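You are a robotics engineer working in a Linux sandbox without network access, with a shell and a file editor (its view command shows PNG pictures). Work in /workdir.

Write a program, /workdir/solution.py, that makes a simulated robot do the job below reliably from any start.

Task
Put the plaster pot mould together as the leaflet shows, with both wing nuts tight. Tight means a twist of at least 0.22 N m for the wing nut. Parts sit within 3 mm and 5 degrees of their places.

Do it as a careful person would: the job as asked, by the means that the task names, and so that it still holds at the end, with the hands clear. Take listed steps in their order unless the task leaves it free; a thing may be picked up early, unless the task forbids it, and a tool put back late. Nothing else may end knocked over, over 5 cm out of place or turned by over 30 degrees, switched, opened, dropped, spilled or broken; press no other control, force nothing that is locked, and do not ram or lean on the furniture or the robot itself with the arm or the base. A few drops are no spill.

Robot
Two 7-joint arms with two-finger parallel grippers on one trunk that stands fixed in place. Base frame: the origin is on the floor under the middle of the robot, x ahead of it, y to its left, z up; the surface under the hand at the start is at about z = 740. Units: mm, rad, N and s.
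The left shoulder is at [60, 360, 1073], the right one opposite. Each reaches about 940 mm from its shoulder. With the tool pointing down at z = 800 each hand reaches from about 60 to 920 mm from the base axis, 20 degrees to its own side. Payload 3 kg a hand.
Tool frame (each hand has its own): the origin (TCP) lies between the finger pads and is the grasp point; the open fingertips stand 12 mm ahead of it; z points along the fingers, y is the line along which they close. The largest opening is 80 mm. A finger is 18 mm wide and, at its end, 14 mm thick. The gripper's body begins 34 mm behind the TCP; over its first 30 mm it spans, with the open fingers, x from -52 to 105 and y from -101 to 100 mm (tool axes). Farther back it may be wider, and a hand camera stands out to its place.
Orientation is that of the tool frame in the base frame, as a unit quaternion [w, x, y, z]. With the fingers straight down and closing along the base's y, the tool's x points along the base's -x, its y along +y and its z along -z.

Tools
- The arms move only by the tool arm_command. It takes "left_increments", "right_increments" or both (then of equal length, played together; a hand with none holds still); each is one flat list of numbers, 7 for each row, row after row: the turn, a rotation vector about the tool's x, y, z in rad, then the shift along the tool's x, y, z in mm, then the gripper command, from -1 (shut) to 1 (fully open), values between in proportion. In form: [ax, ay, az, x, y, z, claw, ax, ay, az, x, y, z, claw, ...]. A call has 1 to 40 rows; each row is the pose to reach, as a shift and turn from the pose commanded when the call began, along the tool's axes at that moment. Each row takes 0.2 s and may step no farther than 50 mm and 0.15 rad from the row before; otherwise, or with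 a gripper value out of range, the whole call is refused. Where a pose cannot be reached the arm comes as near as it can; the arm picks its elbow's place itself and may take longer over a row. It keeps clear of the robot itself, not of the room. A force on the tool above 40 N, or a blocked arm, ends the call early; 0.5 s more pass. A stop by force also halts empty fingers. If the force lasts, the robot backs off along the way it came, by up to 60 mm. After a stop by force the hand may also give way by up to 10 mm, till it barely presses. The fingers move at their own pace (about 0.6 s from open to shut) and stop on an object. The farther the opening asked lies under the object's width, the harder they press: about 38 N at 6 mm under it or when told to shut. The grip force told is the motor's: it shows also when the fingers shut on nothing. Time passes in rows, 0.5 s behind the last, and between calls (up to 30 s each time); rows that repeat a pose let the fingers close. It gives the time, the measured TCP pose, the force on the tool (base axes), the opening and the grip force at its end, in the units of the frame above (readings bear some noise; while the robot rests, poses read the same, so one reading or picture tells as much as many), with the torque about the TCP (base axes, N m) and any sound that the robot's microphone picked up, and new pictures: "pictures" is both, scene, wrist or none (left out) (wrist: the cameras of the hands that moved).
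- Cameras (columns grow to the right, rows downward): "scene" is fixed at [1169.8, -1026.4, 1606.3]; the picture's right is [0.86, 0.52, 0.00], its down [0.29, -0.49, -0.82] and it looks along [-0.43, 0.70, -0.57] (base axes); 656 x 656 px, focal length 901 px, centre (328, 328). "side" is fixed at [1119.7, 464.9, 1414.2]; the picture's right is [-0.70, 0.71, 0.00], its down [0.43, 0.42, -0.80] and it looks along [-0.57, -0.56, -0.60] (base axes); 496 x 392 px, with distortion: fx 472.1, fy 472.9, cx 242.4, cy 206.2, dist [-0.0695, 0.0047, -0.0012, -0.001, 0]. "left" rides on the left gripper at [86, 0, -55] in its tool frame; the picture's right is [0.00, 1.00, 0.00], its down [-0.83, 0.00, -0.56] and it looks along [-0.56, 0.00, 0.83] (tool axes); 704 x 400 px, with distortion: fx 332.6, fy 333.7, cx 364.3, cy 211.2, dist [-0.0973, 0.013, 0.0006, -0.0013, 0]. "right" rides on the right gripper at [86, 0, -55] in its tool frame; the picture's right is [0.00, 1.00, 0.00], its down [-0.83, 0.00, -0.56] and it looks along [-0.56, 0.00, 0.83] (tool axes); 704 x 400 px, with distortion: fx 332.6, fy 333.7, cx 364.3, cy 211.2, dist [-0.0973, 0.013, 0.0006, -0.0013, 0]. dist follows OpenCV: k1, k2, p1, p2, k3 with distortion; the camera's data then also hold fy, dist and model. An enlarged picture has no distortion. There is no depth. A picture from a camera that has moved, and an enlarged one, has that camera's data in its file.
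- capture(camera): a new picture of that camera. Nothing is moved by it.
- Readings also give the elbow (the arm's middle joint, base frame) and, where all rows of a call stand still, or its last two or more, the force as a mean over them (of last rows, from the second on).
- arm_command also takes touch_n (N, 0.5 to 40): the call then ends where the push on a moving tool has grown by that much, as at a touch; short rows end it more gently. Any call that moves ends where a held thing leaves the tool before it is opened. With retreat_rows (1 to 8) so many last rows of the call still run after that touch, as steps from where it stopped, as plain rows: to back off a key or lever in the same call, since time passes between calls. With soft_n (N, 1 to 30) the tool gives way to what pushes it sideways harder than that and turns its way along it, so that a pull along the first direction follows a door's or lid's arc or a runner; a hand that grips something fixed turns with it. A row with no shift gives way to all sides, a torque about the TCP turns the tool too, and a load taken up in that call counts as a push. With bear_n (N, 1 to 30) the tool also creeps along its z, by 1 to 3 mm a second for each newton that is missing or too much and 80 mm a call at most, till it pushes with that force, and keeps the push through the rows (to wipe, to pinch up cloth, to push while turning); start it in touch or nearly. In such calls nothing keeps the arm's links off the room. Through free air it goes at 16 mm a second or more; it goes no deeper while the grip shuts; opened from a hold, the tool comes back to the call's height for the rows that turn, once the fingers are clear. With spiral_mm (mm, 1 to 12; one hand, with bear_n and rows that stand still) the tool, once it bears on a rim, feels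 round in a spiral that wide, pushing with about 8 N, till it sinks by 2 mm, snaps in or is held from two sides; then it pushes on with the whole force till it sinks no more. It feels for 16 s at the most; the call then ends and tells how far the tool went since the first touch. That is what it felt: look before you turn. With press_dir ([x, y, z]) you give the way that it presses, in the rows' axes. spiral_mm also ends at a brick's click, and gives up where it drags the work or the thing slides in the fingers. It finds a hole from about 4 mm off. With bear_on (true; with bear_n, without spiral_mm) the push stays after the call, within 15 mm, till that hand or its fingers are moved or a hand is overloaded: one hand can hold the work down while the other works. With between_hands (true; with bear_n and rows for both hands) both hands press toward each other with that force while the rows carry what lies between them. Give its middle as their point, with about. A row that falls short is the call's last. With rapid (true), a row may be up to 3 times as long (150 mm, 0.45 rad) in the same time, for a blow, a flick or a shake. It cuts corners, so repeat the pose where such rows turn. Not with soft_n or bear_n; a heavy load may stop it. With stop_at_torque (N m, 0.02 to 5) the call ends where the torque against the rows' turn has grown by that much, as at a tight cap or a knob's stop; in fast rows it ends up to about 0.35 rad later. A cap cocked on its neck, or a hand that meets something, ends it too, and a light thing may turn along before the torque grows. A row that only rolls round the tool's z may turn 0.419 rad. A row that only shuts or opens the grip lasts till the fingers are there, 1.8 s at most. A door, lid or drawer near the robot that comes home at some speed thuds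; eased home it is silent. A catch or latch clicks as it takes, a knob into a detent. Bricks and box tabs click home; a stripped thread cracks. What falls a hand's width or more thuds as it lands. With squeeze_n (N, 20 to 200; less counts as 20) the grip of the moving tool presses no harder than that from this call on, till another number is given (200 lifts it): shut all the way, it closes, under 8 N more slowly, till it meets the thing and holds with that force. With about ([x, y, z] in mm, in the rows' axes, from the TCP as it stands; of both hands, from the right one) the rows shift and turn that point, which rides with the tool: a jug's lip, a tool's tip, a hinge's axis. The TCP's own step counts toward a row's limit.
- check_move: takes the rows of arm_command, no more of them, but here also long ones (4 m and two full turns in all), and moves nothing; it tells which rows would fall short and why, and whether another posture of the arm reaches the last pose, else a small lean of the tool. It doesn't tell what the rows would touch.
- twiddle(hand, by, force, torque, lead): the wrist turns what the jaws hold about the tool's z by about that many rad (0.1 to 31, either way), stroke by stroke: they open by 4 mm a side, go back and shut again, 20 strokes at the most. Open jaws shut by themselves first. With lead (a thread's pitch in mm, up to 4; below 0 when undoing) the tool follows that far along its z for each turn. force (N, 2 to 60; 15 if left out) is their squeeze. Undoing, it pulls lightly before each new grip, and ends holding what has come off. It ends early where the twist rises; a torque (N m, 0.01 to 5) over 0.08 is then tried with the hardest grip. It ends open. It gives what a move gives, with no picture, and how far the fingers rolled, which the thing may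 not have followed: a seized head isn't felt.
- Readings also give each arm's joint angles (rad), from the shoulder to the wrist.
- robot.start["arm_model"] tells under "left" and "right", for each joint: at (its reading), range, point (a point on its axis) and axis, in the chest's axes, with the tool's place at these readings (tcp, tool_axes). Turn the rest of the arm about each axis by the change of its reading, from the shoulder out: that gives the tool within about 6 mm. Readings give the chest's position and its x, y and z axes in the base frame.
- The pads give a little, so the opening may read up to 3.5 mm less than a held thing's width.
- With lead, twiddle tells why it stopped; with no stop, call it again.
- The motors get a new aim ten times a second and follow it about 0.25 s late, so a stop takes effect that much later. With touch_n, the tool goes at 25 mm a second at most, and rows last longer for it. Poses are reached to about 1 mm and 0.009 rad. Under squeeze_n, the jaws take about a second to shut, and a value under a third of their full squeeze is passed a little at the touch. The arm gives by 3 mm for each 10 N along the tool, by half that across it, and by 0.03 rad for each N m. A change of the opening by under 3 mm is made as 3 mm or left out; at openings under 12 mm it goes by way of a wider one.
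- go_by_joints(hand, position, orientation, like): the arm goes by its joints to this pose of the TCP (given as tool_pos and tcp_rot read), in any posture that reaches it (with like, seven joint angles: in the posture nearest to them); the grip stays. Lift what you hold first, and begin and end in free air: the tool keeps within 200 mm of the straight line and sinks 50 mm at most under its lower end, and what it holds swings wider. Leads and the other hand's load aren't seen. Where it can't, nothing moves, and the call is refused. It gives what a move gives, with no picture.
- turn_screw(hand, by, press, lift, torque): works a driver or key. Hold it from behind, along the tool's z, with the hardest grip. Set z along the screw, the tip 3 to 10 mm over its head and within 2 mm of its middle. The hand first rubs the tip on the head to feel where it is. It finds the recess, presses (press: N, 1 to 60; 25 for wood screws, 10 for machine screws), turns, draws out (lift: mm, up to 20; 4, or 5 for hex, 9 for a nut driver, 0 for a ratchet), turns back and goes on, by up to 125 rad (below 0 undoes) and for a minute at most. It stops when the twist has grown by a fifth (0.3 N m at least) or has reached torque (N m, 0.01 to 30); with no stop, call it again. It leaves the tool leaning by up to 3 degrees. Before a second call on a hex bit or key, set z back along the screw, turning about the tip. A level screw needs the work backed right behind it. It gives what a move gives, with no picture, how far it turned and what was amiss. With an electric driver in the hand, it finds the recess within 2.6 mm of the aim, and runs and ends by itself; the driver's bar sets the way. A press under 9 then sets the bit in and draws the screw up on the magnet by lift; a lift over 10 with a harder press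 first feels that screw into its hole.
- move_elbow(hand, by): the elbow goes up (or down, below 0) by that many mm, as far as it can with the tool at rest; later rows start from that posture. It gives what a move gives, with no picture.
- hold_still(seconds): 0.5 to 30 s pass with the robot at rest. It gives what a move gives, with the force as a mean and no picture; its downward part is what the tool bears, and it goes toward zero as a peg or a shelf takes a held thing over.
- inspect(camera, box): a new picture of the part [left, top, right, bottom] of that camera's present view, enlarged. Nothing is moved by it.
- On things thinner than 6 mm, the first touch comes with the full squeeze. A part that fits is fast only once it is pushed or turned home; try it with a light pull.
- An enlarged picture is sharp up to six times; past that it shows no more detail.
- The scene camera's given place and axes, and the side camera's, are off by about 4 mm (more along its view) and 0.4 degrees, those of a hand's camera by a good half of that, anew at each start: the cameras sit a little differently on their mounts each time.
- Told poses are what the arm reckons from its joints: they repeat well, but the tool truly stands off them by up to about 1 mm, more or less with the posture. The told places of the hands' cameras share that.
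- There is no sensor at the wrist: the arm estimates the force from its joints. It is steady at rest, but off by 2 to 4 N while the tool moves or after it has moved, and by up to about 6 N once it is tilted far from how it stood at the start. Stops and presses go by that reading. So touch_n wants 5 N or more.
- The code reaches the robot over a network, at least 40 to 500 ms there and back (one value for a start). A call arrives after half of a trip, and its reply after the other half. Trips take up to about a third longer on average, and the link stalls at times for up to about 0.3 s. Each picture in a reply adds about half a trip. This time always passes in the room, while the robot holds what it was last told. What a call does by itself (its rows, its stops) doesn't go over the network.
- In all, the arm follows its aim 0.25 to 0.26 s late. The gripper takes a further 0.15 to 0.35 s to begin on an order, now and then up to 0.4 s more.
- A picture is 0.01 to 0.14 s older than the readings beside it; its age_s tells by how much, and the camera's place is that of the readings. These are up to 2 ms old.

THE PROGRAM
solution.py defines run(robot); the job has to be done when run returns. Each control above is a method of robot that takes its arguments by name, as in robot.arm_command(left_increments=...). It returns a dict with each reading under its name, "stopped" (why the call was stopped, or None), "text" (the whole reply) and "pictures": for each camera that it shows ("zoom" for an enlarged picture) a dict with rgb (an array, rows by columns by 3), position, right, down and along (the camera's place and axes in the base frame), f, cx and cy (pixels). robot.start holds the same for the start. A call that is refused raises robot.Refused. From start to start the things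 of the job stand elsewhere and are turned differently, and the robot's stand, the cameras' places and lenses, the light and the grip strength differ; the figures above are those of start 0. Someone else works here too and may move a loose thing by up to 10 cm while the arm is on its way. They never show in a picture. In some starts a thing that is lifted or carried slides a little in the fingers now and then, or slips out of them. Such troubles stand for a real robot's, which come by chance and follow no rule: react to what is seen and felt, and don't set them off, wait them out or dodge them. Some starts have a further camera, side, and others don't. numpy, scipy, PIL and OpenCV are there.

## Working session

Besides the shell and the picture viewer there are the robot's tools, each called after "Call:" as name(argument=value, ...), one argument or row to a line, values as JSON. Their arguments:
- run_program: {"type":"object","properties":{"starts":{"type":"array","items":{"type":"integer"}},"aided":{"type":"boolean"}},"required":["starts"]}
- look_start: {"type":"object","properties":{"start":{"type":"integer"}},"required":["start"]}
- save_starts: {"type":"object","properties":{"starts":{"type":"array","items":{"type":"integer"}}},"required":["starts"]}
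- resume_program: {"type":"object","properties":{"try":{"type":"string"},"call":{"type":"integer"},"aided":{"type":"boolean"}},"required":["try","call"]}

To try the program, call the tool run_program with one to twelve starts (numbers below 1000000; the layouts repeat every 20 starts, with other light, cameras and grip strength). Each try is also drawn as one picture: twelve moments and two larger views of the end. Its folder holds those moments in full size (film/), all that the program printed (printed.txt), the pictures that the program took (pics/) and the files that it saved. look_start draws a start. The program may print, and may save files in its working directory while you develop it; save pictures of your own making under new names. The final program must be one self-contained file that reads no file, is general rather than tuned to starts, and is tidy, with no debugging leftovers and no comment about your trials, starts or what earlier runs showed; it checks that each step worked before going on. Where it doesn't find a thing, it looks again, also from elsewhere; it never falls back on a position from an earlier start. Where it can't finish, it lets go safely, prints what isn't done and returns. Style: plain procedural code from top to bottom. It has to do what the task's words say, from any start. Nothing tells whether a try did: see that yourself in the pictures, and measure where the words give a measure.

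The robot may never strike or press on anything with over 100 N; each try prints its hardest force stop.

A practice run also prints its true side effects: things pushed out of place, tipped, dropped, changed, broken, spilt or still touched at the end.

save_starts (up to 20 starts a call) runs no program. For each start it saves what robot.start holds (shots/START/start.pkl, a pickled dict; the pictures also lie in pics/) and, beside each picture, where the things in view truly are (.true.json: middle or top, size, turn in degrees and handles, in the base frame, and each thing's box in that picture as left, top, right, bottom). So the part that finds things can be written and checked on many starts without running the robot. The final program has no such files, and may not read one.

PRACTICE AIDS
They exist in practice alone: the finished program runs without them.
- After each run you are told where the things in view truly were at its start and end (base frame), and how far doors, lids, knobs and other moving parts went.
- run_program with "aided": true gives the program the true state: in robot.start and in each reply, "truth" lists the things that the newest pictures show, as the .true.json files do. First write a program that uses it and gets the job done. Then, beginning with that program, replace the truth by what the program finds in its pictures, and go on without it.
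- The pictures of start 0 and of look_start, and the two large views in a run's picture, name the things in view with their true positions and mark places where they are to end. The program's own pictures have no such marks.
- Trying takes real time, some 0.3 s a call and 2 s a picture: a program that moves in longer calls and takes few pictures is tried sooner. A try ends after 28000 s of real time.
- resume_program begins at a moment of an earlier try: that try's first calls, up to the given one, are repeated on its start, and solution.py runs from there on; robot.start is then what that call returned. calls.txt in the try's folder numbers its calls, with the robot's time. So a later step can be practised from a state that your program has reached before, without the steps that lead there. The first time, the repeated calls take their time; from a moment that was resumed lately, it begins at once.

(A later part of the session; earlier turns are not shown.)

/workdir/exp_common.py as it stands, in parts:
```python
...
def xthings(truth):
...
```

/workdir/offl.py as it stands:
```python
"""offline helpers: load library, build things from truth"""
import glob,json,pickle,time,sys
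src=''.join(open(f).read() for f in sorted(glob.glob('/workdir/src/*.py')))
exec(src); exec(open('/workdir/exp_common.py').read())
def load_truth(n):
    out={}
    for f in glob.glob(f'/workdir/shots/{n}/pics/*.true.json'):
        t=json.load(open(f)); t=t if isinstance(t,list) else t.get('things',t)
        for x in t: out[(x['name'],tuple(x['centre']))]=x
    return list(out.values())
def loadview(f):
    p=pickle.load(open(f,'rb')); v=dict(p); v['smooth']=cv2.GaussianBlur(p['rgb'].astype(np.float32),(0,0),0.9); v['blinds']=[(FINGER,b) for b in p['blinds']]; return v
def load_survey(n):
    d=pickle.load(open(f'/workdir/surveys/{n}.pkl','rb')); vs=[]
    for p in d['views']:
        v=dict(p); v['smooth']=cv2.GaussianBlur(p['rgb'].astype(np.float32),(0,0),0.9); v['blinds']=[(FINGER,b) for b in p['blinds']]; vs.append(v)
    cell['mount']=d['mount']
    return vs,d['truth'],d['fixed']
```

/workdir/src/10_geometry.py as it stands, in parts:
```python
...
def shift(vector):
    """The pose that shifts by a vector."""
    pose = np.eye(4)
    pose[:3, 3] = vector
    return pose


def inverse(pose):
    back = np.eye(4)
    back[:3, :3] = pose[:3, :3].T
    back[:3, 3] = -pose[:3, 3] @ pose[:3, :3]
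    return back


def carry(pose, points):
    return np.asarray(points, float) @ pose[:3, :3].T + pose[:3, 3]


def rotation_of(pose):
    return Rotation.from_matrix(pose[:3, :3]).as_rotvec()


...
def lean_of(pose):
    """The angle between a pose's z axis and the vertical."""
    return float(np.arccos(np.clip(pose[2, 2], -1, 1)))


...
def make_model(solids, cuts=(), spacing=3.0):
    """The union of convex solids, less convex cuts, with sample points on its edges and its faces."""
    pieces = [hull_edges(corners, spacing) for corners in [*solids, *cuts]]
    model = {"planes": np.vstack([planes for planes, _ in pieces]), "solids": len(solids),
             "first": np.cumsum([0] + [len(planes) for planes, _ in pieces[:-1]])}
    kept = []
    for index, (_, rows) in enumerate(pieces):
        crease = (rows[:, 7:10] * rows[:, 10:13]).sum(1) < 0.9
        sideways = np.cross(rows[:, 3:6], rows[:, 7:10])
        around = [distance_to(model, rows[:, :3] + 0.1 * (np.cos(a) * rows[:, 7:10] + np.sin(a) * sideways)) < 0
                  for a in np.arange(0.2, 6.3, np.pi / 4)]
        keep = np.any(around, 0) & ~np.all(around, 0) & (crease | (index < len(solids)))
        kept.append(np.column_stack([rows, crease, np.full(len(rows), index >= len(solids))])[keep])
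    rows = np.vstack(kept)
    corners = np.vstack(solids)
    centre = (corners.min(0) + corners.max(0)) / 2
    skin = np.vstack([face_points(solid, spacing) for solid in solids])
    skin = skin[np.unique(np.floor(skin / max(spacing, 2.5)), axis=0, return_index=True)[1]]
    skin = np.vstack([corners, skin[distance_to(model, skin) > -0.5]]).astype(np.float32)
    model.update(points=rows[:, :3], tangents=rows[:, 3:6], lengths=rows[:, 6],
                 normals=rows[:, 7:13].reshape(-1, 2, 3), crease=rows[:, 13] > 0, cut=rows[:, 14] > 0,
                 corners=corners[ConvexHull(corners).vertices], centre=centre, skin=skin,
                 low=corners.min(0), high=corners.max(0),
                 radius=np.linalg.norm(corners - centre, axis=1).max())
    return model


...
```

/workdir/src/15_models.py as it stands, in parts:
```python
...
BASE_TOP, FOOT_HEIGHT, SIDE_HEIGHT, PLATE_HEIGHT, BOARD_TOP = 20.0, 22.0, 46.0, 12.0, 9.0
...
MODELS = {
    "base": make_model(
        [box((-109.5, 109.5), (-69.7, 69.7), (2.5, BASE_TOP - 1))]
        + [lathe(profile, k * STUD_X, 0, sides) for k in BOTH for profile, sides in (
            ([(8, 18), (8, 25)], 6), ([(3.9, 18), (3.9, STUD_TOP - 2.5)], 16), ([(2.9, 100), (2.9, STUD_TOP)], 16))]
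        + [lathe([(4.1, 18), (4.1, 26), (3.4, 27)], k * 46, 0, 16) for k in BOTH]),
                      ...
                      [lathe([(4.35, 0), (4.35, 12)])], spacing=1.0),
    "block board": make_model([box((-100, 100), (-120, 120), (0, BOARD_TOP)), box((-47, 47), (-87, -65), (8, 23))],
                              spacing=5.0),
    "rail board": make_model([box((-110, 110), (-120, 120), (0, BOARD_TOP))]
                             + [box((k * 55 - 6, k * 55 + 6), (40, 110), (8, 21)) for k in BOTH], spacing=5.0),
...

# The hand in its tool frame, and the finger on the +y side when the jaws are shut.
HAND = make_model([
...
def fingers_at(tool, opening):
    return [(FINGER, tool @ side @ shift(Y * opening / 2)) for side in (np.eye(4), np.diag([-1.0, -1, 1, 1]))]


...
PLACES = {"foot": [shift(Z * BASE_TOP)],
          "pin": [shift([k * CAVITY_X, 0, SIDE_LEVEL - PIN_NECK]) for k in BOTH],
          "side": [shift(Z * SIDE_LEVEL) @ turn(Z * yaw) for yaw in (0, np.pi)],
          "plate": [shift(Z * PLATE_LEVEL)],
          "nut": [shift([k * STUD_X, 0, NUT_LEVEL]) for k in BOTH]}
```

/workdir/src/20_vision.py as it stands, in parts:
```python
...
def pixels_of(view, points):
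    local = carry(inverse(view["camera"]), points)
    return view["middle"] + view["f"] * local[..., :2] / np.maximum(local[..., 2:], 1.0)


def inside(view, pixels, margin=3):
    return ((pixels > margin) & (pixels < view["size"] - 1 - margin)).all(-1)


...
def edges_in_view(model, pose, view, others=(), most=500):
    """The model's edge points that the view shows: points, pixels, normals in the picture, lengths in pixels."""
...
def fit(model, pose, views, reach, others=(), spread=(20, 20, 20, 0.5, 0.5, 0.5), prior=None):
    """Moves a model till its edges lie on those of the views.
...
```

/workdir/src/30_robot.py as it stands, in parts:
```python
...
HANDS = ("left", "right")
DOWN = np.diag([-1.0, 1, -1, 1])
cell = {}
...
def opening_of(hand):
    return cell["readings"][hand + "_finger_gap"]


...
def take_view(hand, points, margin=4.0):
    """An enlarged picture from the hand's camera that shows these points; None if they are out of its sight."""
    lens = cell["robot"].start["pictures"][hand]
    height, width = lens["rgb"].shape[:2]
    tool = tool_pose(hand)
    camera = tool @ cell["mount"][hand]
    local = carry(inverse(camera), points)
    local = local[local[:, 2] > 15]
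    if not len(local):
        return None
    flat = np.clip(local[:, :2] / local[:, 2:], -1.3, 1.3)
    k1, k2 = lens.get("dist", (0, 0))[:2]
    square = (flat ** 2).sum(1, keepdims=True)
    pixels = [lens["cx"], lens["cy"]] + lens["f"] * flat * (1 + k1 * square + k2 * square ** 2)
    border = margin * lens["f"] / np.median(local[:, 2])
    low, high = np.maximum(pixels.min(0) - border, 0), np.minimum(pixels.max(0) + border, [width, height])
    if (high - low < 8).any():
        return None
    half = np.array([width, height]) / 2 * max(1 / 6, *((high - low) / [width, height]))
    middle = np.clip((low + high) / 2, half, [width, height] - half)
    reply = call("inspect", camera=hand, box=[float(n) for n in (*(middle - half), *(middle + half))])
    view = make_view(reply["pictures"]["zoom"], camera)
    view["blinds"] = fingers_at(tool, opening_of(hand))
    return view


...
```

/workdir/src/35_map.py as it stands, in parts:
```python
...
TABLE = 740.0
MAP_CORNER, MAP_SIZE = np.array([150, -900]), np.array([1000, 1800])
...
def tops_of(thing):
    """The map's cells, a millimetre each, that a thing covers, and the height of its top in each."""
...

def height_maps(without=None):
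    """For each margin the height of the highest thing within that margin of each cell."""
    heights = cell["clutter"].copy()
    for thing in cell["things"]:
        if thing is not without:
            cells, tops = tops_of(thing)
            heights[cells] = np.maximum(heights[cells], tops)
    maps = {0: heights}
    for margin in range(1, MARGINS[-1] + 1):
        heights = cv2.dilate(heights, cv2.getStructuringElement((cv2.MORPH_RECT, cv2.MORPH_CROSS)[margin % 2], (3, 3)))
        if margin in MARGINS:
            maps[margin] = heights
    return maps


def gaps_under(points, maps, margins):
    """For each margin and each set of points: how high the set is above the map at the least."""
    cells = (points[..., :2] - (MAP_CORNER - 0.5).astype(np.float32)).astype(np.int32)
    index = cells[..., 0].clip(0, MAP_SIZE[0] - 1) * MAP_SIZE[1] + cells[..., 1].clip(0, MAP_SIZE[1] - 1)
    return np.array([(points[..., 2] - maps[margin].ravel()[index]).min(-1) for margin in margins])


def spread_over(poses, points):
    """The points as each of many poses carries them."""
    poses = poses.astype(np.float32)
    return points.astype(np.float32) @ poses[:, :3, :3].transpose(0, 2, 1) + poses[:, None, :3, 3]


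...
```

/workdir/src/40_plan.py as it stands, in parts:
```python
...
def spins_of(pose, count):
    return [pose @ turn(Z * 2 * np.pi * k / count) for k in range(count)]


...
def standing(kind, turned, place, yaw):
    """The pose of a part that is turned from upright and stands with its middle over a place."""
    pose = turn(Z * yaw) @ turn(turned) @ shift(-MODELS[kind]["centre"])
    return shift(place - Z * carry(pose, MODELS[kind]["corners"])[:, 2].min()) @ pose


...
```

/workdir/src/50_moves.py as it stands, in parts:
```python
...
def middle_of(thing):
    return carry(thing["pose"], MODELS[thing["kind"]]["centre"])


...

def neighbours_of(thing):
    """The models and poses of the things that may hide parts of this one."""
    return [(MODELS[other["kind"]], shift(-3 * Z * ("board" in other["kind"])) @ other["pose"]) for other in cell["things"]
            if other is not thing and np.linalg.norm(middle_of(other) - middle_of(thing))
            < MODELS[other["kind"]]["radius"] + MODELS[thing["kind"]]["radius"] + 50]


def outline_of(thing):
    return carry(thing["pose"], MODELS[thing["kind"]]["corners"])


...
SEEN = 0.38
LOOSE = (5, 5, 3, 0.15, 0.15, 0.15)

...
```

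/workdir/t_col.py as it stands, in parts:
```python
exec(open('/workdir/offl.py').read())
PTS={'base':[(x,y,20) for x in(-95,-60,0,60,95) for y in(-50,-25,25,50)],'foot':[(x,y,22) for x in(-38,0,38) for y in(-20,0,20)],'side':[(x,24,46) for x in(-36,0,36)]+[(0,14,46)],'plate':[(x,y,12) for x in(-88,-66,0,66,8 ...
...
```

```bash
cd /workdir && cat > src/37_search.py <<'E'


# ---------------------------------------------------------------- searching the pictures

# Each kind's colour against the table's, as logarithms of red/green, blue/green and green, and how much it varies.
PLASTER, BOARD = ((0.19, -0.19, 0.45), (0.08, 0.08, 0.25)), ((0.32, -0.41, 0.22), (0.06, 0.07, 0.22))
TINTS = {"table": ((0.02, -0.02, 0), (0.1, 0.1, 0.6)), "leaflet": ((0.2, -0.2, 0.2), (0.08, 0.08, 0.5)),
         "block board": BOARD, "rail board": BOARD, "base": ((0.42, -0.4, -0.2), (0.06, 0.08, 0.2)),
         "plate": ((-0.33, -0.48, 0.1), (0.14, 0.12, 0.4)), "foot": PLASTER, "side": PLASTER,
         "pin": ((0.35, -0.8, 0.05), (0.15, 0.18, 0.6)), "nut": ((0.14, -0.14, -0.2), (0.12, 0.13, 0.5))}

# The turns from upright in which each kind can come to rest.
QUARTER = np.pi / 2
RESTS = {"foot": [0 * X, X * QUARTER, X * np.pi, Y * QUARTER], "pin": [0 * X, Y * QUARTER, Y * np.pi],
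         "side": [0 * X, X * QUARTER, -X * QUARTER, X * np.pi, Y * QUARTER, -Y * QUARTER],
         "nut": [0 * X, X * 1.69, Y * 2.11, Y * 0.7, X * np.pi]}


def tint_of(view):
    logs = np.log(view["smooth"] + 8)
    return np.dstack([logs[..., 0] - logs[..., 1], logs[..., 2] - logs[..., 1], logs[..., 1]])


def table_tint(views):
    """The table's colour as one camera sees it."""
    tints = np.vstack([tint_of(view)[::8, ::8].reshape(-1, 3) for view in views])
    return np.median(tints[tints[:, 1] - tints[:, 0] > np.percentile(tints[:, 1] - tints[:, 0], 35)], axis=0)


def resemblance(view, kind):
    """For each pixel how like a kind's its colour is, from 0 to 1."""
    mean, spread = np.array(TINTS[kind], np.float32)
    return np.exp(-0.5 * np.square((tint_of(view) - cell["tint"][view["hand"]] - mean) / spread).sum(2))


def covered(view, things, border=0):
    """The pixels at which these things are to be seen."""
    mask = np.zeros(view["size"][::-1], np.uint8)
    for thing in things:
        for solid in MODELS[thing["kind"]]["pieces"]:
            corners = pixels_of(view, carry(thing["pose"], solid)).clip(-3e4, 3e4).astype(np.int32)
            cv2.fillConvexPoly(mask, cv2.convexHull(corners), 1)
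    return cv2.dilate(mask, np.ones((2 * border + 1,) * 2, np.uint8)) > 0


def traits_of(view, kind, blur, known):
    """For each pixel the direction of the edges near it, as a doubled angle, and how well its colour suits the kind."""
    across, down = (cv2.Sobel(view["smooth"], cv2.CV_32F, *order, scale=1 / 8) for order in ((1, 0), (0, 1)))
    xx, yy, xy = (across ** 2).sum(2), (down ** 2).sum(2), (across * down).sum(2)
    colour = resemblance(view, kind)
    if kind == "nut":
        colour *= 2 * cv2.GaussianBlur((xx + yy) / (xx + yy + 100), (0, 0), 2)
    traits = np.dstack([(xx - yy) / (xx + yy + 50), 2 * xy / (xx + yy + 50), colour.clip(0, 1)]).astype(np.float32)
    traits[covered(view, known, 2)] = 0, 0, 0.25 * (MODELS[kind]["radius"] > 100)
    sigma = blur * view["f"] / (view["camera"][2, 3] - TABLE)
    return cv2.GaussianBlur(traits, (0, 0), sigma) * np.array([0.6 * sigma + 0.5, 0.6 * sigma + 0.5, 1], np.float32)


def sample(view, image, points):
    """The image's values where rows of points show, and whether they show at all."""
    back = inverse(view["camera"]).astype(np.float32)
    local = points @ back[:3, :3].T + back[:3, 3]
    pixels = local[..., :2] * (np.float32(view["f"]) / np.maximum(local[..., 2:], 1)) + view["middle"].astype(np.float32)
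    return cv2.remap(image, pixels.clip(-9, 3000), None, cv2.INTER_NEAREST), inside(view, pixels), pixels


def template_of(kind, rest, count=64):
    """Points on the edges that a resting thing shows from above, points just ahead along them, and points on its top."""
    pose = standing(kind, rest, [600, 0, TABLE], 0)
    above = {"camera": shift([600, 0, 3000]) @ DOWN, "f": 2260, "middle": np.full(2, 500), "size": np.full(2, 1000), "blinds": []}
    points, _, normals, lengths = edges_in_view(MODELS[kind], pose, above, most=2000)
    chosen = np.searchsorted(np.cumsum(lengths), (np.arange(count) + 0.5) * lengths.sum() / count)
    ahead = points[chosen] + np.column_stack([normals[chosen, ::-1], np.zeros(count)])
    cells, tops = tops_of({"kind": kind, "pose": pose})
    faces = np.column_stack([*cells, tops])[tops > TABLE] + [*MAP_CORNER, 0]
    faces = faces[np.random.default_rng(0).choice(len(faces), count // 2)]
    return [carry(inverse(pose), group) for group in (points[chosen], ahead, faces)]


def agreement(poses, template, views, traits):
    """How well the views bear out each pose of a template."""
    edges, ahead, faces = (spread_over(poses, group) for group in template)
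    sums = np.zeros((4, len(poses)))
    for view, image in zip(views, traits):
        near = np.flatnonzero(inside(view, pixels_of(view, edges[:, ::8]), 0).any(1))
        if len(near):
            values, shown, pixels = sample(view, image, edges[near])
            x, y = np.moveaxis(sample(view, image, ahead[near])[2] - pixels, 2, 0)
            along = (values[..., 0] * (y * y - x * x) - values[..., 1] * 2 * x * y) / (x * x + y * y + 1e-6)
            colours, faces_shown, _ = sample(view, image, faces[near])
            sums[:, near] += [(along.clip(-0.2, 1) * shown).mean(1), shown.mean(1),
                              (colours[..., 2] * faces_shown).mean(1), faces_shown.mean(1)]
    return sums[0] / (sums[1] + 0.4) + sums[2] / (sums[3] + 0.4)


def candidates(kind, views, known, around=(650, 0), within=(330, 680), tries=10):
    """Poses in which the views seem to show a thing of a kind, apart from the known things; the best one first."""
    model = MODELS[kind]
    step, large = 2.2 + model["radius"] / 25, model["radius"] > 120
    grounds = [thing for thing in known if thing["kind"] not in PLACES or "place" in thing]
    maps = {0: heights_of(grounds)}
    traits = [traits_of(view, kind, 0.45 * step, [thing for thing in known if large or thing["kind"] in (*PLACES, "leaflet")])
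              for view in views]
    spots = np.stack(np.meshgrid(*(np.arange(-far, far, step) + middle for middle, far in zip(around, within))), -1)
    levels = maps[0][tuple(np.moveaxis((spots - MAP_CORNER).astype(int).clip(0, MAP_SIZE - 1), 2, 0))]
    spots = np.dstack([spots, levels + min(model["centre"][2], 20)]).astype(np.float32)
    colours = [sample(view, image[..., 2].copy(), spots) for view, image in zip(views, traits)]
    suits = sum(colour * shown for colour, shown, _ in colours) / (sum(shown for _, shown, _ in colours) + 0.3)
    suits = ndimage.gaussian_filter(suits * (levels < TABLE + 120), 0.3 * model["radius"] / step)
    peaks = ndimage.maximum_filter(suits, int(3 * model["radius"] / step))
    spots = spots.reshape(-1, 3)[np.argsort(-(suits * (suits / (peaks + 1e-6)) ** 2), axis=None)[:500]]
    count = int(2 * np.pi * model["radius"] / step / 1.6)
    poses, scores = [], []
    for rest in RESTS.get(kind, [0 * X]):
        template = template_of(kind, rest)
        for yaw in np.arange(count) * 2 * np.pi / count:
            batch = np.tile(standing(kind, rest, np.zeros(3), yaw), (len(spots), 1, 1))
            batch[:, :2, 3] += spots[:, :2]
            if large:
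                batch[:, 2, 3] += TABLE
            else:
                lowest = model["skin"][::len(model["skin"]) // 60] * 0.8 + 0.2 * model["centre"]
                cells = (spread_over(batch, lowest)[..., :2] - MAP_CORNER).astype(int).clip(0, MAP_SIZE - 1)
                batch[:, 2, 3] += maps[0][cells[..., 0], cells[..., 1]].max(1)
            poses.append(batch)
            scores.append(agreement(batch, template, views, traits))
    poses, scores, found = np.vstack(poses), np.concatenate(scores), []
    middles = carry_all = poses[:, :3, :3] @ model["centre"] + poses[:, :3, 3]
    for _ in range(tries):
        best = scores.argmax()
        pose, score = poses[best], scores[best]
        near = np.linalg.norm(middles - middles[best], axis=1) < 0.5 * model["radius"]
        alike = np.max([np.einsum("nij,ij->n", poses[:, :3, :3], twin[:3, :3]) for twin in spins_of(pose, SPINS[kind])], 0) > 2.6
        scores[near] -= 0.02
        scores[near & alike] = -1
        found.append((pose, score))
    return found
E
python3 - <<'E'
import re
s=open('/workdir/src/10_geometry.py').read()
s=s.replace('''low=corners.min(0), high=corners.max(0),''','''low=corners.min(0), high=corners.max(0), pieces=solids,''')
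open('/workdir/src/10_geometry.py','w').write(s)
s=open('/workdir/src/35_map.py').read()
s=s.replace('''def height_maps(without=None):
    """For each margin the height of the highest thing within that margin of each cell."""
    heights = cell["clutter"].copy()
    for thing in cell["things"]:
        if thing is not without:
            cells, tops = tops_of(thing)
            heights[cells] = np.maximum(heights[cells], tops)
    maps''','''def heights_of(things):
    """The height in each cell of the table with these things and the clutter on it."""
    heights = cell["clutter"].copy()
    for thing in things:
        cells, tops = tops_of(thing)
        heights[cells] = np.maximum(heights[cells], tops)
    return heights


def height_maps(without=None):
    """For each margin the height of the highest thing within that margin of each cell."""
    heights = heights_of([thing for thing in cell["things"] if thing is not without])
    maps''')
open('/workdir/src/35_map.py','w').write(s)
s=open('/workdir/src/15_models.py').read()
s=s.replace('''# The hand in its tool frame''','''# How many times in a full turn about its own z a thing looks the same.
SPINS = {"base": 2, "foot": 2, "pin": 24, "side": 1, "plate": 2, "nut": 2, "block board": 1, "rail board": 1, "leaflet": 1}

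# The hand in its tool frame''')
open('/workdir/src/15_models.py','w').write(s)
s=open('/workdir/src/30_robot.py').read()
s=s.replace('''    view["blinds"] = fingers_at(tool, opening_of(hand))''','''    view.update(hand=hand, blinds=fingers_at(tool, opening_of(hand)))''')
open('/workdir/src/30_robot.py','w').write(s)
E
cat > t_det.py <<'E'
exec(open('/workdir/offl.py').read())
kinds=sys.argv[1].split(',')
ORDER=['leaflet','rail board','block board','base','plate','foot','side','pin','nut']
for n in map(int,sys.argv[2:]):
    vs,truth,_=load_survey(n); xthings(truth); T=cell['things']
    cell['tint']={h:table_tint([v for v in vs if v['hand']==h]) for h in HANDS}
    for k in kinds:
        k=k.replace('_',' ')
        known=[t for t in T if ORDER.index(t['kind'])<ORDER.index(k)]
        t0=time.time(); c=candidates(k,vs,known); s=''
        for p,sc in c[:7]:
            m=carry(p,MODELS[k]['centre']); t=min([t for t in T if t['kind']==k],key=lambda t:np.linalg.norm(middle_of(t)-m)); d=np.linalg.norm(middle_of(t)-m)
            a=min(np.linalg.norm(rotation_of(inverse(p)@q)) for q in spins_of(t['pose'],SPINS[k]))
            s+=' %.2f:%.0f/%.0f'%(sc,d,np.degrees(a))
        print(n,k,'%.1fs'%(time.time()-t0),s)
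E
OMP_NUM_THREADS=1 python3 t_det.py leaflet,rail_board,block_board,base,plate,foot,side,pin,nut 0 7
```

```text
0 leaflet 2.2s  1.00:9/1 0.75:5/177 0.68:150/1 0.64:135/168 0.61:141/177 0.59:133/14 0.51:165/39
0 rail board 2.8s  1.13:2/179 1.02:2/1 1.00:509/4 0.98:509/174 0.93:517/92 0.86:10/90 0.83:10/92
0 block board 2.7s  1.35:2/0 1.18:2/180 0.97:30/90 0.88:30/90 0.71:86/0 0.69:68/90 0.66:64/95
0 base 2.7s  1.18:2/0 0.66:56/88 0.64:60/88 0.63:60/87 0.61:71/0 0.59:94/0 0.56:51/88
0 plate 1.6s  1.12:2/1 0.54:56/4 0.49:57/1 0.48:16/39 0.46:80/47 0.44:17/41 0.41:65/61
0 foot 4.2s  1.27:581/180 1.23:6/180 1.14:1/1 0.90:577/13 0.85:587/90 0.84:613/180 0.81:576/91
0 side 5.8s  1.36:8/178 1.30:4/1 1.05:4/180 1.05:3/2 1.03:3/180 0.96:7/180 0.93:25/178
0 pin 1.5s  0.83:732/91 0.82:712/91 0.82:3/173 0.79:673/91 0.78:3/5 0.76:718/91 0.72:715/89
0 nut 2.9s  1.01:1/4 0.87:3/41 0.86:1/0 0.82:1/60 0.80:1/43 0.79:4/42 0.77:1/180
7 leaflet 2.3s  0.92:10/2 0.86:16/175 0.73:144/171 0.72:140/11 0.70:143/149 0.69:68/145 0.65:29/91
7 rail board 2.8s  1.07:4/179 1.04:4/1 0.89:15/88 0.86:16/90 0.76:536/83 0.70:85/4 0.69:536/95
7 block board 2.6s  0.87:34/88 0.79:43/2 0.77:43/178 0.74:34/92 0.49:64/177 0.48:71/2 0.47:520/87
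7 base 2.5s  1.11:3/0 0.69:94/0 0.61:61/87 0.58:61/87 0.55:57/87 0.54:55/88 0.51:71/0
7 plate 1.7s  1.27:3/1 0.59:54/1 0.58:58/4 0.53:81/47 0.52:33/36 0.47:22/47 0.45:49/36
7 foot 3.5s  1.26:3/180 1.06:3/2 1.00:469/97 0.97:1021/180 0.85:37/180 0.85:1024/90 0.85:464/98
7 side 4.5s  1.23:2/2 1.09:2/180 0.91:545/92 0.91:546/134 0.89:3/2 0.88:573/169 0.88:559/153
7 pin 1.4s  1.01:909/5 0.93:817/3 0.84:817/180 0.80:905/5 0.78:912/180 0.75:905/180 0.74:806/5
7 nut 2.7s  0.98:3/142 0.94:3/5 0.92:391/115 0.89:4/40 0.89:412/180 0.88:378/180 0.87:401/180
```

```bash
cd /workdir && python3 - <<'E'
s=open('src/37_search.py').read()
a=s.index('def template_of')
s=s[:a]+'''def template_of(kind, rest):
    """Points on a resting thing: on the edges it shows from above, just ahead along them, in its colour, not in its colour."""
    pose = standing(kind, rest, [600, 0, TABLE], 0)
    above = {"camera": shift([600, 0, 3000]) @ DOWN, "f": 2260, "middle": np.full(2, 500), "size": np.full(2, 1000), "blinds": []}
    points, _, normals, lengths = edges_in_view(MODELS[kind], pose, above, most=2000)
    chosen = np.searchsorted(np.cumsum(lengths), (np.arange(64) + 0.5) * lengths.sum() / 64)
    groups = [points[chosen], points[chosen] + np.column_stack([normals[chosen, ::-1], np.zeros(64)])]
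    heights = np.full(MAP_SIZE, TABLE)
    cells, tops = tops_of({"kind": kind, "pose": pose})
    heights[cells] = np.maximum(tops, TABLE)
    apart = cv2.distanceTransform((heights == TABLE).astype(np.uint8), cv2.DIST_L2, 3)
    raised = (heights > TABLE + BOARD_TOP + 1) & ("board" in kind)
    for region in ((apart == 0) & ~raised, raised | ((apart > 7) & (apart < 9))):
        spots = np.column_stack([np.argwhere(region) + MAP_CORNER, heights[region]])
        groups.append(spots[np.random.default_rng(0).choice(len(spots), 32)])
    return [carry(inverse(pose), group) for group in groups]


def agreement(poses, template, views, traits):
    """How well the views bear out each pose of a template."""
    edges, ahead, *patches = (spread_over(poses, group) for group in template)
    sums, shares = np.zeros((2, 3, len(poses)))
    for view, image in zip(views, traits):
        near = np.flatnonzero(inside(view, pixels_of(view, edges[:, ::8]), 0).any(1))
        if len(near):
            values, shown, pixels = sample(view, image, edges[near])
            x, y = np.moveaxis(sample(view, image, ahead[near])[2] - pixels, 2, 0)
            along = (values[..., 0] * (y * y - x * x) - values[..., 1] * 2 * x * y) / (x * x + y * y + 1e-6)
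            seen = [(along.clip(-0.2, 1), shown)]
            seen += [(values[..., 2], shown) for values, shown, _ in (sample(view, image, patch[near]) for patch in patches)]
            sums[:, near] += [(values * shown).mean(1) for values, shown in seen]
            shares[:, near] += [shown.mean(1) for _, shown in seen]
    return np.array([1, 0.7, -0.7]) @ (sums / (shares + 0.4))


def likely_spots(kind, views, traits, ground, around, within, step):
    """The spots on the table, a step apart, at which the colours speak most for a thing of the kind."""
    radius = MODELS[kind]["radius"]
    spots = np.stack(np.meshgrid(*(np.arange(-far, far, step) + middle for middle, far in zip(around, within))), -1)
    levels = ground[cells_under(spots)]
    points = np.dstack([spots, levels + min(MODELS[kind]["centre"][2], 15)]).astype(np.float32)
    colours = [sample(view, image[..., 2].copy(), points) for view, image in zip(views, traits)]
    suits = sum(colour * shown for colour, shown, _ in colours) / (sum(shown for _, shown, _ in colours) + 0.3)
    free = (levels < TABLE + 120) & (cell["clutter"][cells_under(spots)] == TABLE)
    suits = ndimage.gaussian_filter(suits * free, 0.33 * radius / step)
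    suits *= (suits / (ndimage.maximum_filter(suits, int(2 * radius / step)) + 1e-6)) ** (radius < 120)
    return spots.reshape(-1, 2)[np.argsort(-suits, axis=None)[:900]]


def search(kind, views, known, around=(660, 0), within=(380, 800), tries=8):
    """Poses in which the views show a thing of a kind, apart from the known things; the most credible first."""
    model, loose = MODELS[kind], kind in PLACES
    step = 2.2 + model["radius"] / 22
    ground = heights_of([thing for thing in known if thing["kind"] not in PLACES or "place" in thing])
    hiding = [thing for thing in known if not loose or thing["kind"] in (*PLACES, "leaflet")]
    traits = [traits_of(view, kind, 0.45 * step, hiding) for view in views]
    spots = likely_spots(kind, views, traits, ground, around, within, step)
    under = 0.8 * model["skin"][::len(model["skin"]) // 60] + 0.2 * model["centre"]
    count = int(2.5 * model["radius"] / step) * 2
    poses, scores, templates = [], [], []
    for rest in RESTS.get(kind, [0 * X]):
        template = template_of(kind, rest)
        for yaw in np.arange(count) * 2 * np.pi / count:
            batch = np.tile(standing(kind, rest, np.zeros(3), yaw), (len(spots), 1, 1))
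            batch[:, :2, 3] += spots
            batch[:, 2, 3] += ground[cells_under(spread_over(batch, under))].max(1) if loose else TABLE
            poses.append(batch)
            scores.append(agreement(batch, template, views, traits) - 0.05 * rest.any())
            templates += [template] * len(spots)
    poses, scores, found = np.vstack(poses), np.concatenate(scores), []
    middles = spread_over(poses, model["centre"][None])[:, 0]
    for _ in range(tries):
        best = scores.argmax()
        thing = {"kind": kind, "pose": poses[best]}
        showing = [view for view in views if inside(view, pixels_of(view, outline_of(thing))).any()]
        pose, quality = fit(model, poses[best], showing, step, neighbours_of(thing, known), LOOSE if loose else STANDING)
        found.append((quality + agreement(pose[None], templates[best], views, traits)[0], pose))
        near = np.linalg.norm(middles - middles[best], axis=1) < 0.5 * model["radius"] + 5
        twins = np.array(spins_of(poses[best], SPINS[kind]))[:, :3, :3]
        scores[near] -= 0.04
        scores[np.flatnonzero(near)[np.einsum("nij,kij->nk", poses[near, :3, :3], twins).max(1) > 2.5]] = -1
    return sorted(found, key=lambda result: -result[0])


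def map_clutter(views):
    """Marks where the views show neither the table nor a known thing as a heap to keep clear of."""
    spots = np.moveaxis(np.mgrid[:MAP_SIZE[0]:2, :MAP_SIZE[1]:2], 0, 2) + MAP_CORNER
    points = np.dstack([spots, np.full(spots.shape[:2], TABLE)]).astype(np.float32)
    warmth = np.full(spots.shape[:2], np.nan)
    for view in views:
        tint = tint_of(view) - cell["tint"][view["hand"]]
        image = np.where(covered(view, cell["things"], 6), np.nan, tint[..., 0] - tint[..., 1]).astype(np.float32)
        values, shown, _ = sample(view, image, points)
        warmth = np.fmin(warmth, np.where(shown, values, np.nan))
    labels, count = ndimage.label(ndimage.binary_opening(warmth > 0.25, np.ones((11, 11))))
    heaps = np.isin(labels, 1 + np.flatnonzero(ndimage.mean(np.nan_to_num(warmth), labels, np.arange(count) + 1) > 0.42))
    depth = ndimage.distance_transform_edt(np.kron(ndimage.binary_fill_holes(heaps), np.ones((2, 2))))
    cell["clutter"] = (TABLE + np.minimum(12 + depth, 60) * (depth > 0)).astype(np.float32)
'''
s=s.replace('"table": ((0.02, -0.02, 0), (0.1, 0.1, 0.6)), ','')
open('src/37_search.py','w').write(s)
s=open('src/35_map.py').read()
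s=s.replace('''def gaps_under(points, maps, margins):
    """For each margin and each set of points: how high the set is above the map at the least."""
    cells = (points[..., :2] - (MAP_CORNER - 0.5).astype(np.float32)).astype(np.int32)
    index = cells[..., 0].clip(0, MAP_SIZE[0] - 1) * MAP_SIZE[1] + cells[..., 1].clip(0, MAP_SIZE[1] - 1)
''','''def cells_under(points):
    return tuple((points[..., k] - np.float32(MAP_CORNER[k] - 0.5)).astype(np.int32).clip(0, MAP_SIZE[k] - 1) for k in range(2))


def gaps_under(points, maps, margins):
    """For each margin and each set of points: how high the set is above the map at the least."""
    rows, columns = cells_under(points)
    index = rows * int(MAP_SIZE[1]) + columns
''')
open('src/35_map.py','w').write(s)
s=open('src/50_moves.py').read()
s=s.replace('def neighbours_of(thing):','def neighbours_of(thing, things=None):').replace('''for other in cell["things"]
            if other is not''','''
            for other in (cell["things"] if things is None else things)
            if other is not''').replace('LOOSE = (5, 5, 3, 0.15, 0.15, 0.15)','LOOSE, STANDING = (5, 5, 3, 0.15, 0.15, 0.15), (8, 8, 0.7, 0.003, 0.003, 0.1)')
open('src/50_moves.py','w').write(s)
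E
cat > t_det.py <<'E'
exec(open('/workdir/offl.py').read())
ORDER=['leaflet','leaflet','rail board','block board','base','plate','foot','side','side','clutter','pin','pin','nut','nut']
for n in map(int,sys.argv[1:]):
    vs,truth,_=load_survey(n); xthings(truth); T=cell['things']; cell['things']=known=[]; cell['clutter'][:]=TABLE
    cell['tint']={h:table_tint([v for v in vs if v['hand']==h]) for h in HANDS}; t0=time.time(); s=''
    for k in ORDER:
        if k=='clutter': map_clutter(vs); continue
        c=search(k,vs,known,tries=8 if k in PLACES else 4); sc,p=c[0]
        m=carry(p,MODELS[k]['centre']); t=min([t for t in T if t['kind']==k],key=lambda t:np.linalg.norm(middle_of(t)-m)); d=np.linalg.norm(middle_of(t)-m)
        ang=lambda p,P:np.degrees(min(np.linalg.norm(rotation_of(inverse(p)@q)) for q in spins_of(P,SPINS[k])))
        a=ang(p,t['pose']); alt=[x for x,q in c if ang(q,p)>35 or np.linalg.norm(q[:3,3]-p[:3,3])>20]
        s+=' %s %.2f(%.2f)'%(k[:2],sc,alt[0] if alt else 0)+('' if d<3.5 and a<4 else '[%.0f/%.0f L%.0f]'%(d,a,np.degrees(lean_of(p))))
        known.append({'kind':k,'pose':p})
    print(n,'%.0fs'%(time.time()-t0),s,flush=True)
    cv2.imwrite('tmp/map%d.png'%n,((heights_of(known)-TABLE).clip(0,120)**.5*23).astype(np.uint8)[100:950])
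    pickle.dump(([{'kind':t['kind'],'pose':t['pose']} for t in known],cell['clutter'].astype(np.float16)),open('surveys/found%d.pkl'%n,'wb'))
E
export OMP_NUM_THREADS=1 OPENBLAS_NUM_THREADS=1; python3 t_det.py 0 1 2 3 > tmp/a.txt 2>&1 & python3 t_det.py 4 5 6 7 >tmp/b.txt 2>&1; wait; cat tmp/a.txt tmp/b.txt
```

```text
0 73s  le 1.23(0.97) le 0.59(0.47)[421/90 L0] ra 1.06(1.05)[509/175 L0] bl 0.70(0.64)[812/92 L0] ba 1.52(0.68) pl 0.60(0.44)[395/10 L10] fo 2.01(1.76)[7/179 L179] si 1.52(1.37)[4/5 L5] si 0.93(0.87)[681/176 L88] pi 1.15(1.12)[2/176 L91] pi 1.12(1.11)[2/6 L2] nu 0.70(0.68)[252/97 L97] nu 0.68(0.62)[415/177 L177]
1 84s  le 1.57(1.06) le 0.67(0.64)[229/85 L0] ra 1.59(1.32) bl 1.52(1.32) ba 1.83(0.87) pl 1.95(0.76) fo 1.03(0.91)[536/177 L177] si 0.87(0.87)[172/122 L93] si 0.74(0.71)[243/110 L88] pi 1.36(1.34)[2/7 L0] pi 1.34(0.91) nu 1.41(1.36) nu 1.36(1.21)
2 86s  le 1.27(1.04) le 0.86(0.70)[844/5 L0] ra 1.51(1.34) bl 1.88(1.28) ba 1.81(0.85) pl 1.78(0.51) fo 2.06(1.82)[5/179 L178] si 1.66(1.58) si 1.58(1.34)[2/13 L13] pi 1.06(1.06)[3/179 L179] pi 1.01(0.99)[4/13 L93] nu 1.39(1.34)[1/166 L97] nu 1.34(0.70)[1/7 L96]
3 86s  le 1.60(1.42) le 0.73(0.62)[845/90 L0] ra 1.59(1.16) bl 1.74(1.15) ba 1.82(0.84) pl 1.99(0.73) fo 2.01(1.73)[6/178 L178] si 1.68(1.62)[2/10 L10] si 1.62(1.38) pi 1.27(1.07)[2/6 L1] pi 1.07(0.88)[2/5 L90] nu 1.44(1.33) nu 1.33(0.71)[0/167 L96]
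4 83s  le 1.52(1.01) le 0.58(0.54)[645/168 L0] ra 1.52(1.38) bl 1.69(1.29) ba 1.71(0.74) pl 1.95(0.69) fo 2.07(1.88)[5/179 L179] si 1.75(1.66) si 1.66(1.33) pi 1.34(1.25) pi 1.25(0.89)[2/4 L0] nu 1.47(1.46) nu 1.46(1.09)
5 77s  le 1.27(0.97) le 0.55(0.54)[442/10 L0] ra 1.57(1.31) bl 0.83(0.57)[27/90 L0] ba 1.74(0.70) pl 1.96(0.68) fo 1.01(0.95)[990/176 L174] si 1.87(1.46) si 1.07(0.95)[526/162 L93] pi 1.21(0.84) pi 0.67(0.63)[14/2 L2] nu 1.46(1.38) nu 1.38(0.97)
6 85s  le 1.19(0.85)[5/1 L0] le 0.85(0.69)[986/5 L0] ra 1.50(1.20) bl 1.64(1.24) ba 1.83(0.87) pl 1.84(0.60) fo 2.01(1.82)[7/179 L179] si 1.79(1.59) si 1.59(1.24) pi 1.23(1.22)[2/4 L1] pi 1.22(0.99) nu 1.35(1.33)[2/10 L99] nu 1.33(1.02)
7 71s  le 1.03(0.66)[5/1 L0] le 0.86(0.81)[351/86 L0] ra 1.53(1.41) bl 0.71(0.71)[805/176 L0] ba 1.55(0.72) pl 1.84(0.59) fo 1.17(1.12)[1024/177 L176] si 1.57(1.18) si 0.81(0.78)[657/96 L95] pi 1.15(1.14)[895/5 L1] pi 1.14(1.04)[920/7 L1] nu 1.29(1.12) nu 1.12(0.90)[2/140 L99]
```

```bash
cd /workdir && sed -i "s/ORDER=\['leaflet','leaflet',/ORDER=['leaflet',/" t_det.py && python3 - <<'E'
s=open('src/37_search.py').read()
s=s.replace('''RESTS = {"foot": [0 * X, X * QUARTER, X * np.pi, Y * QUARTER], "pin": [0 * X, Y * QUARTER, Y * np.pi],
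         "side": [0 * X, X * QUARTER, -X * QUARTER, X * np.pi, Y * QUARTER, -Y * QUARTER],''','''RESTS = {"foot": [0 * X, X * QUARTER], "pin": [0 * X, Y * QUARTER, Y * np.pi],
         "side": [0 * X, X * QUARTER, -X * QUARTER, Y * QUARTER, -Y * QUARTER],''')
open('src/37_search.py','w').write(s)
E
export OMP_NUM_THREADS=1 OPENBLAS_NUM_THREADS=1; python3 t_det.py 0 1 > tmp/a.txt 2>&1 & python3 -m cProfile -s tottime t_det.py 7 2>&1 | head -32 | cut -c1-200; wait; cat tmp/a.txt
```

```text
7 63s  le 1.03(0.66)[5/1 L0] ra 1.53(1.41) bl 1.76(1.68) ba 1.64(0.81) pl 1.84(0.59) fo 1.62(1.12) si 1.57(1.11) si 1.11(1.08)[14/93 L93] pi 1.03(0.93)[2/6 L1] pi 0.93(0.85)[2/6 L1] nu 1.29(1.12) nu 1
         4699473 function calls (4683395 primitive calls) in 63.618 seconds

   Ordered by: internal time

   ncalls  tottime  percall  cumtime  percall filename:lineno(function)
   261494   16.517    0.000   16.517    0.000 {method 'reduce' of 'numpy.ufunc' objects}
    63948   16.175    0.000   36.526    0.001 <string>:760(sample)
    67566    5.986    0.000    5.986    0.000 {remap}
    86971    3.549    0.000   16.302    0.000 <string>:300(inside)
     1734    3.147    0.002   51.861    0.030 <string>:786(agreement)
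     8262    2.669    0.000    2.726    0.000 <string>:596(spread_over)
    46446    2.165    0.000    2.807    0.000 <string>:39(carry)
    27009    2.104    0.000    5.013    0.000 <string>:295(pixels_of)
       12    0.834    0.070   62.189    5.182 <string>:817(search)
   103546    0.651    0.000    0.651    0.000 {built-in method numpy.asarray}
   102390    0.601    0.000    0.619    0.000 _methods.py:98(_clip)
      144    0.569    0.004    1.304    0.009 <string>:731(resemblance)
    47844    0.542    0.000   13.122    0.000 <string>:797(<genexpr>)
      180    0.537    0.003    0.537    0.003 {GaussianBlur}
      144    0.535    0.004    4.359    0.030 <string>:747(traits_of)
    98529    0.460    0.000    0.742    0.000 <string>:32(inverse)
     5761    0.439    0.000    0.792    0.000 <string>:170(spans_of)
    96599    0.408    0.000    1.430    0.000 _methods.py:117(_mean)
       33    0.336    0.010    0.336    0.010 {distanceTransform}
    11973    0.325    0.000    0.325    0.000 {method 'reduceat' of 'numpy.ufunc' objects}
    22210    0.231    0.000    0.231    0.000 {method 'nonzero' of 'numpy.ndarray' objects}
   175120    0.226    0.000    0.226    0.000 {method 'astype' of 'numpy.ndarray' objects}
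   108172    0.222    0.000    0.302    0.000 _twodim_base_impl.py:176(eye)
     1206    0.192    0.000    0.445    0.000 <string>:332(edge_profiles)
      288    0.189    0.001    0.189    0.001 {Sobel}
       33    0.176    0.005    0.911    0.028 <string>:768(template_of)
0 69s  le 1.23(0.97) ra 1.50(1.26) bl 1.75(1.16) ba 1.52(0.68) pl 1.72(0.56) fo 1.76(0.91) si 1.68(1.56) si 1.52(0.93)[4/5 L5] pi 1.15(1.11)[2/176 L91] pi 1.11(0.91)[2/5 L2] nu 1.44(1.12) nu 1.07(0.96)[3/10 L3]
1 76s  le 1.57(1.06) ra 1.59(1.32) bl 1.77(1.53) ba 1.83(0.87) pl 1.95(0.76) fo 1.84(0.91) si 1.76(1.72) si 1.72(0.94) pi 1.36(1.34)[2/7 L0] pi 1.34(0.91) nu 1.42(1.41) nu 1.41(1.03)
```

```bash
cd /workdir && python3 - <<'E'
s=open('src/37_search.py').read()
a=s.index('def sample('); b=s.index('def template_of')
s=s[:a]+'''def sample(view, image, points):
    """The image's values where rows of points show, zero where they don't, and their pixels."""
    lens = np.column_stack([np.eye(3, 2) * view["f"], [*view["middle"], 1]])
    pixels = cv2.perspectiveTransform(np.ascontiguousarray(points, np.float32), lens @ inverse(view["camera"])[:3])
    return cv2.remap(image, pixels, None, cv2.INTER_NEAREST), pixels


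'''+s[b:]
a=s.index('    return [carry(inverse(pose), group)'); b=s.index('def likely_spots')
s=s[:a]+'''    return carry(inverse(pose), np.vstack(groups))


def agreement(poses, template, views, traits):
    """How well the views bear out each pose of a template."""
    points = spread_over(poses, template)
    sums = np.zeros((len(poses), 128, 2), np.float32)
    for view, image in zip(views, traits):
        near = np.flatnonzero(sample(view, image, points[:, :64:8])[0][..., 3].any(1))
        if len(near):
            values, pixels = sample(view, image, points[near])
            x, y = (pixels[:, 64:128, k] - pixels[:, :64, k] for k in range(2))
            along = (values[:, :64, 0] * (y * y - x * x) - values[:, :64, 1] * 2 * x * y) / (x * x + y * y + 1e-6)
            values[:, 64:128, 2], values[:, 64:128, 3] = along.clip(-0.2, 1), values[:, :64, 3]
            sums[near] += values[:, 64:, 2:]
    return sum(weight * part[..., 0].mean(1) / (part[..., 1].mean(1) + 0.4)
               for weight, part in zip((1, 0.7, -0.7), np.split(sums, (64, 96), axis=1)))


'''+s[b:]
s=s.replace('''    return cv2.GaussianBlur(traits, (0, 0), sigma) * np.array([0.6 * sigma + 0.5, 0.6 * sigma + 0.5, 1], np.float32)''','''    traits = cv2.GaussianBlur(traits, (0, 0), sigma) * [0.6 * sigma + 0.5, 0.6 * sigma + 0.5, 1]
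    return np.dstack([traits, np.ones(colour.shape)]).astype(np.float32)''')
s=s.replace('''    """For each pixel the direction of the edges near it, as a doubled angle, and how well its colour suits the kind."""''','''    """For each pixel: the direction of the edges near it as a doubled angle, how well its colour suits the kind, and 1."""''')
s=s.replace('''    colours = [sample(view, image[..., 2].copy(), points) for view, image in zip(views, traits)]
    suits = sum(colour * shown for colour, shown, _ in colours) / (sum(shown for _, shown, _ in colours) + 0.3)
''','''    sums = sum(sample(view, image, points)[0] for view, image in zip(views, traits))
    suits = sums[..., 2] / (sums[..., 3] + 0.3)
''')
s=s.replace('''        image = np.where(covered(view, cell["things"], 6), np.nan, tint[..., 0] - tint[..., 1]).astype(np.float32)
        values, shown, _ = sample(view, image, points)
        warmth = np.fmin(warmth, np.where(shown, values, np.nan))''','''        values = sample(view, np.float32(tint[..., 0] - tint[..., 1]) * ~covered(view, cell["things"], 6), points)[0]
        warmth = np.fmin(warmth, np.where(values == 0, np.nan, values))''')
open('src/37_search.py','w').write(s)
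s=open('src/20_vision.py').read()
s=s.replace('''    return ((pixels > margin) & (pixels < view["size"] - 1 - margin)).all(-1)''','''    return ((pixels > margin) & (pixels < view["size"] - 1 - margin)).all(-1)''')
open('src/20_vision.py','w').write(s)
E
export OMP_NUM_THREADS=1 OPENBLAS_NUM_THREADS=1; python3 t_det.py 0 1 > tmp/a.txt 2>&1 & python3 -m cProfile -s tottime t_det.py 7 2>&1 | head -22 | cut -c1-200; wait; cat tmp/a.txt
```

```text
7 33s  le 0.84(0.77)[856/118 L0] ra 1.54(1.41) bl 1.77(1.68) ba 1.64(0.83) pl 1.83(0.58) fo 0.72(0.65)[390/4 L3] si 0.84(0.79)[248/88 L87] si 0.72(0.66)[349/151 L91] pi 1.08(0.93) pi 0.93(0.88)[2/6 L1
         3056569 function calls (3040494 primitive calls) in 34.373 seconds

   Ordered by: internal time

   ncalls  tottime  percall  cumtime  percall filename:lineno(function)
    37612    7.652    0.000    7.652    0.000 {remap}
     1734    6.337    0.004   22.319    0.013 <string>:786(agreement)
    87330    3.602    0.000    3.602    0.000 {method 'reduce' of 'numpy.ufunc' objects}
     3060    2.592    0.001    2.624    0.001 <string>:596(spread_over)
    34099    2.548    0.000    2.548    0.000 {perspectiveTransform}
    34165    1.017    0.000    1.017    0.000 {built-in method numpy.ascontiguousarray}
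       12    0.790    0.066   33.015    2.751 <string>:816(search)
    39405    0.740    0.000    0.740    0.000 <string>:794(<genexpr>)
      144    0.586    0.004    1.346    0.009 <string>:731(resemblance)
      180    0.563    0.003    0.563    0.003 {GaussianBlur}
      144    0.525    0.004    4.911    0.034 <string>:747(traits_of)
      469    0.470    0.001    0.477    0.001 _shape_base_impl.py:676(dstack)
     4833    0.437    0.000    0.808    0.000 <string>:170(spans_of)
    10117    0.350    0.000    0.350    0.000 {method 'reduceat' of 'numpy.ufunc' objects}
       33    0.345    0.010    0.345    0.010 {distanceTransform}
    34099    0.340    0.000   12.069    0.000 <string>:761(sample)
0 33s  le 1.23(0.97) ra 1.50(1.03) bl 1.74(1.11) ba 1.52(0.72) pl 1.72(0.57) fo 1.78(0.92) si 1.69(1.55) si 1.52(0.94)[4/5 L5] pi 1.15(1.11)[2/176 L91] pi 1.11(0.89)[2/5 L2] nu 1.44(1.12) nu 1.07(0.95)[3/10 L3]
1 33s  le 1.58(1.06) ra 1.60(1.32) bl 1.77(1.53) ba 1.83(0.86) pl 1.96(0.76) fo 1.84(0.91) si 1.76(1.72) si 1.72(0.98) pi 1.36(1.34)[2/7 L0] pi 1.34(0.91) nu 1.43(1.42) nu 1.42(1.23)
```

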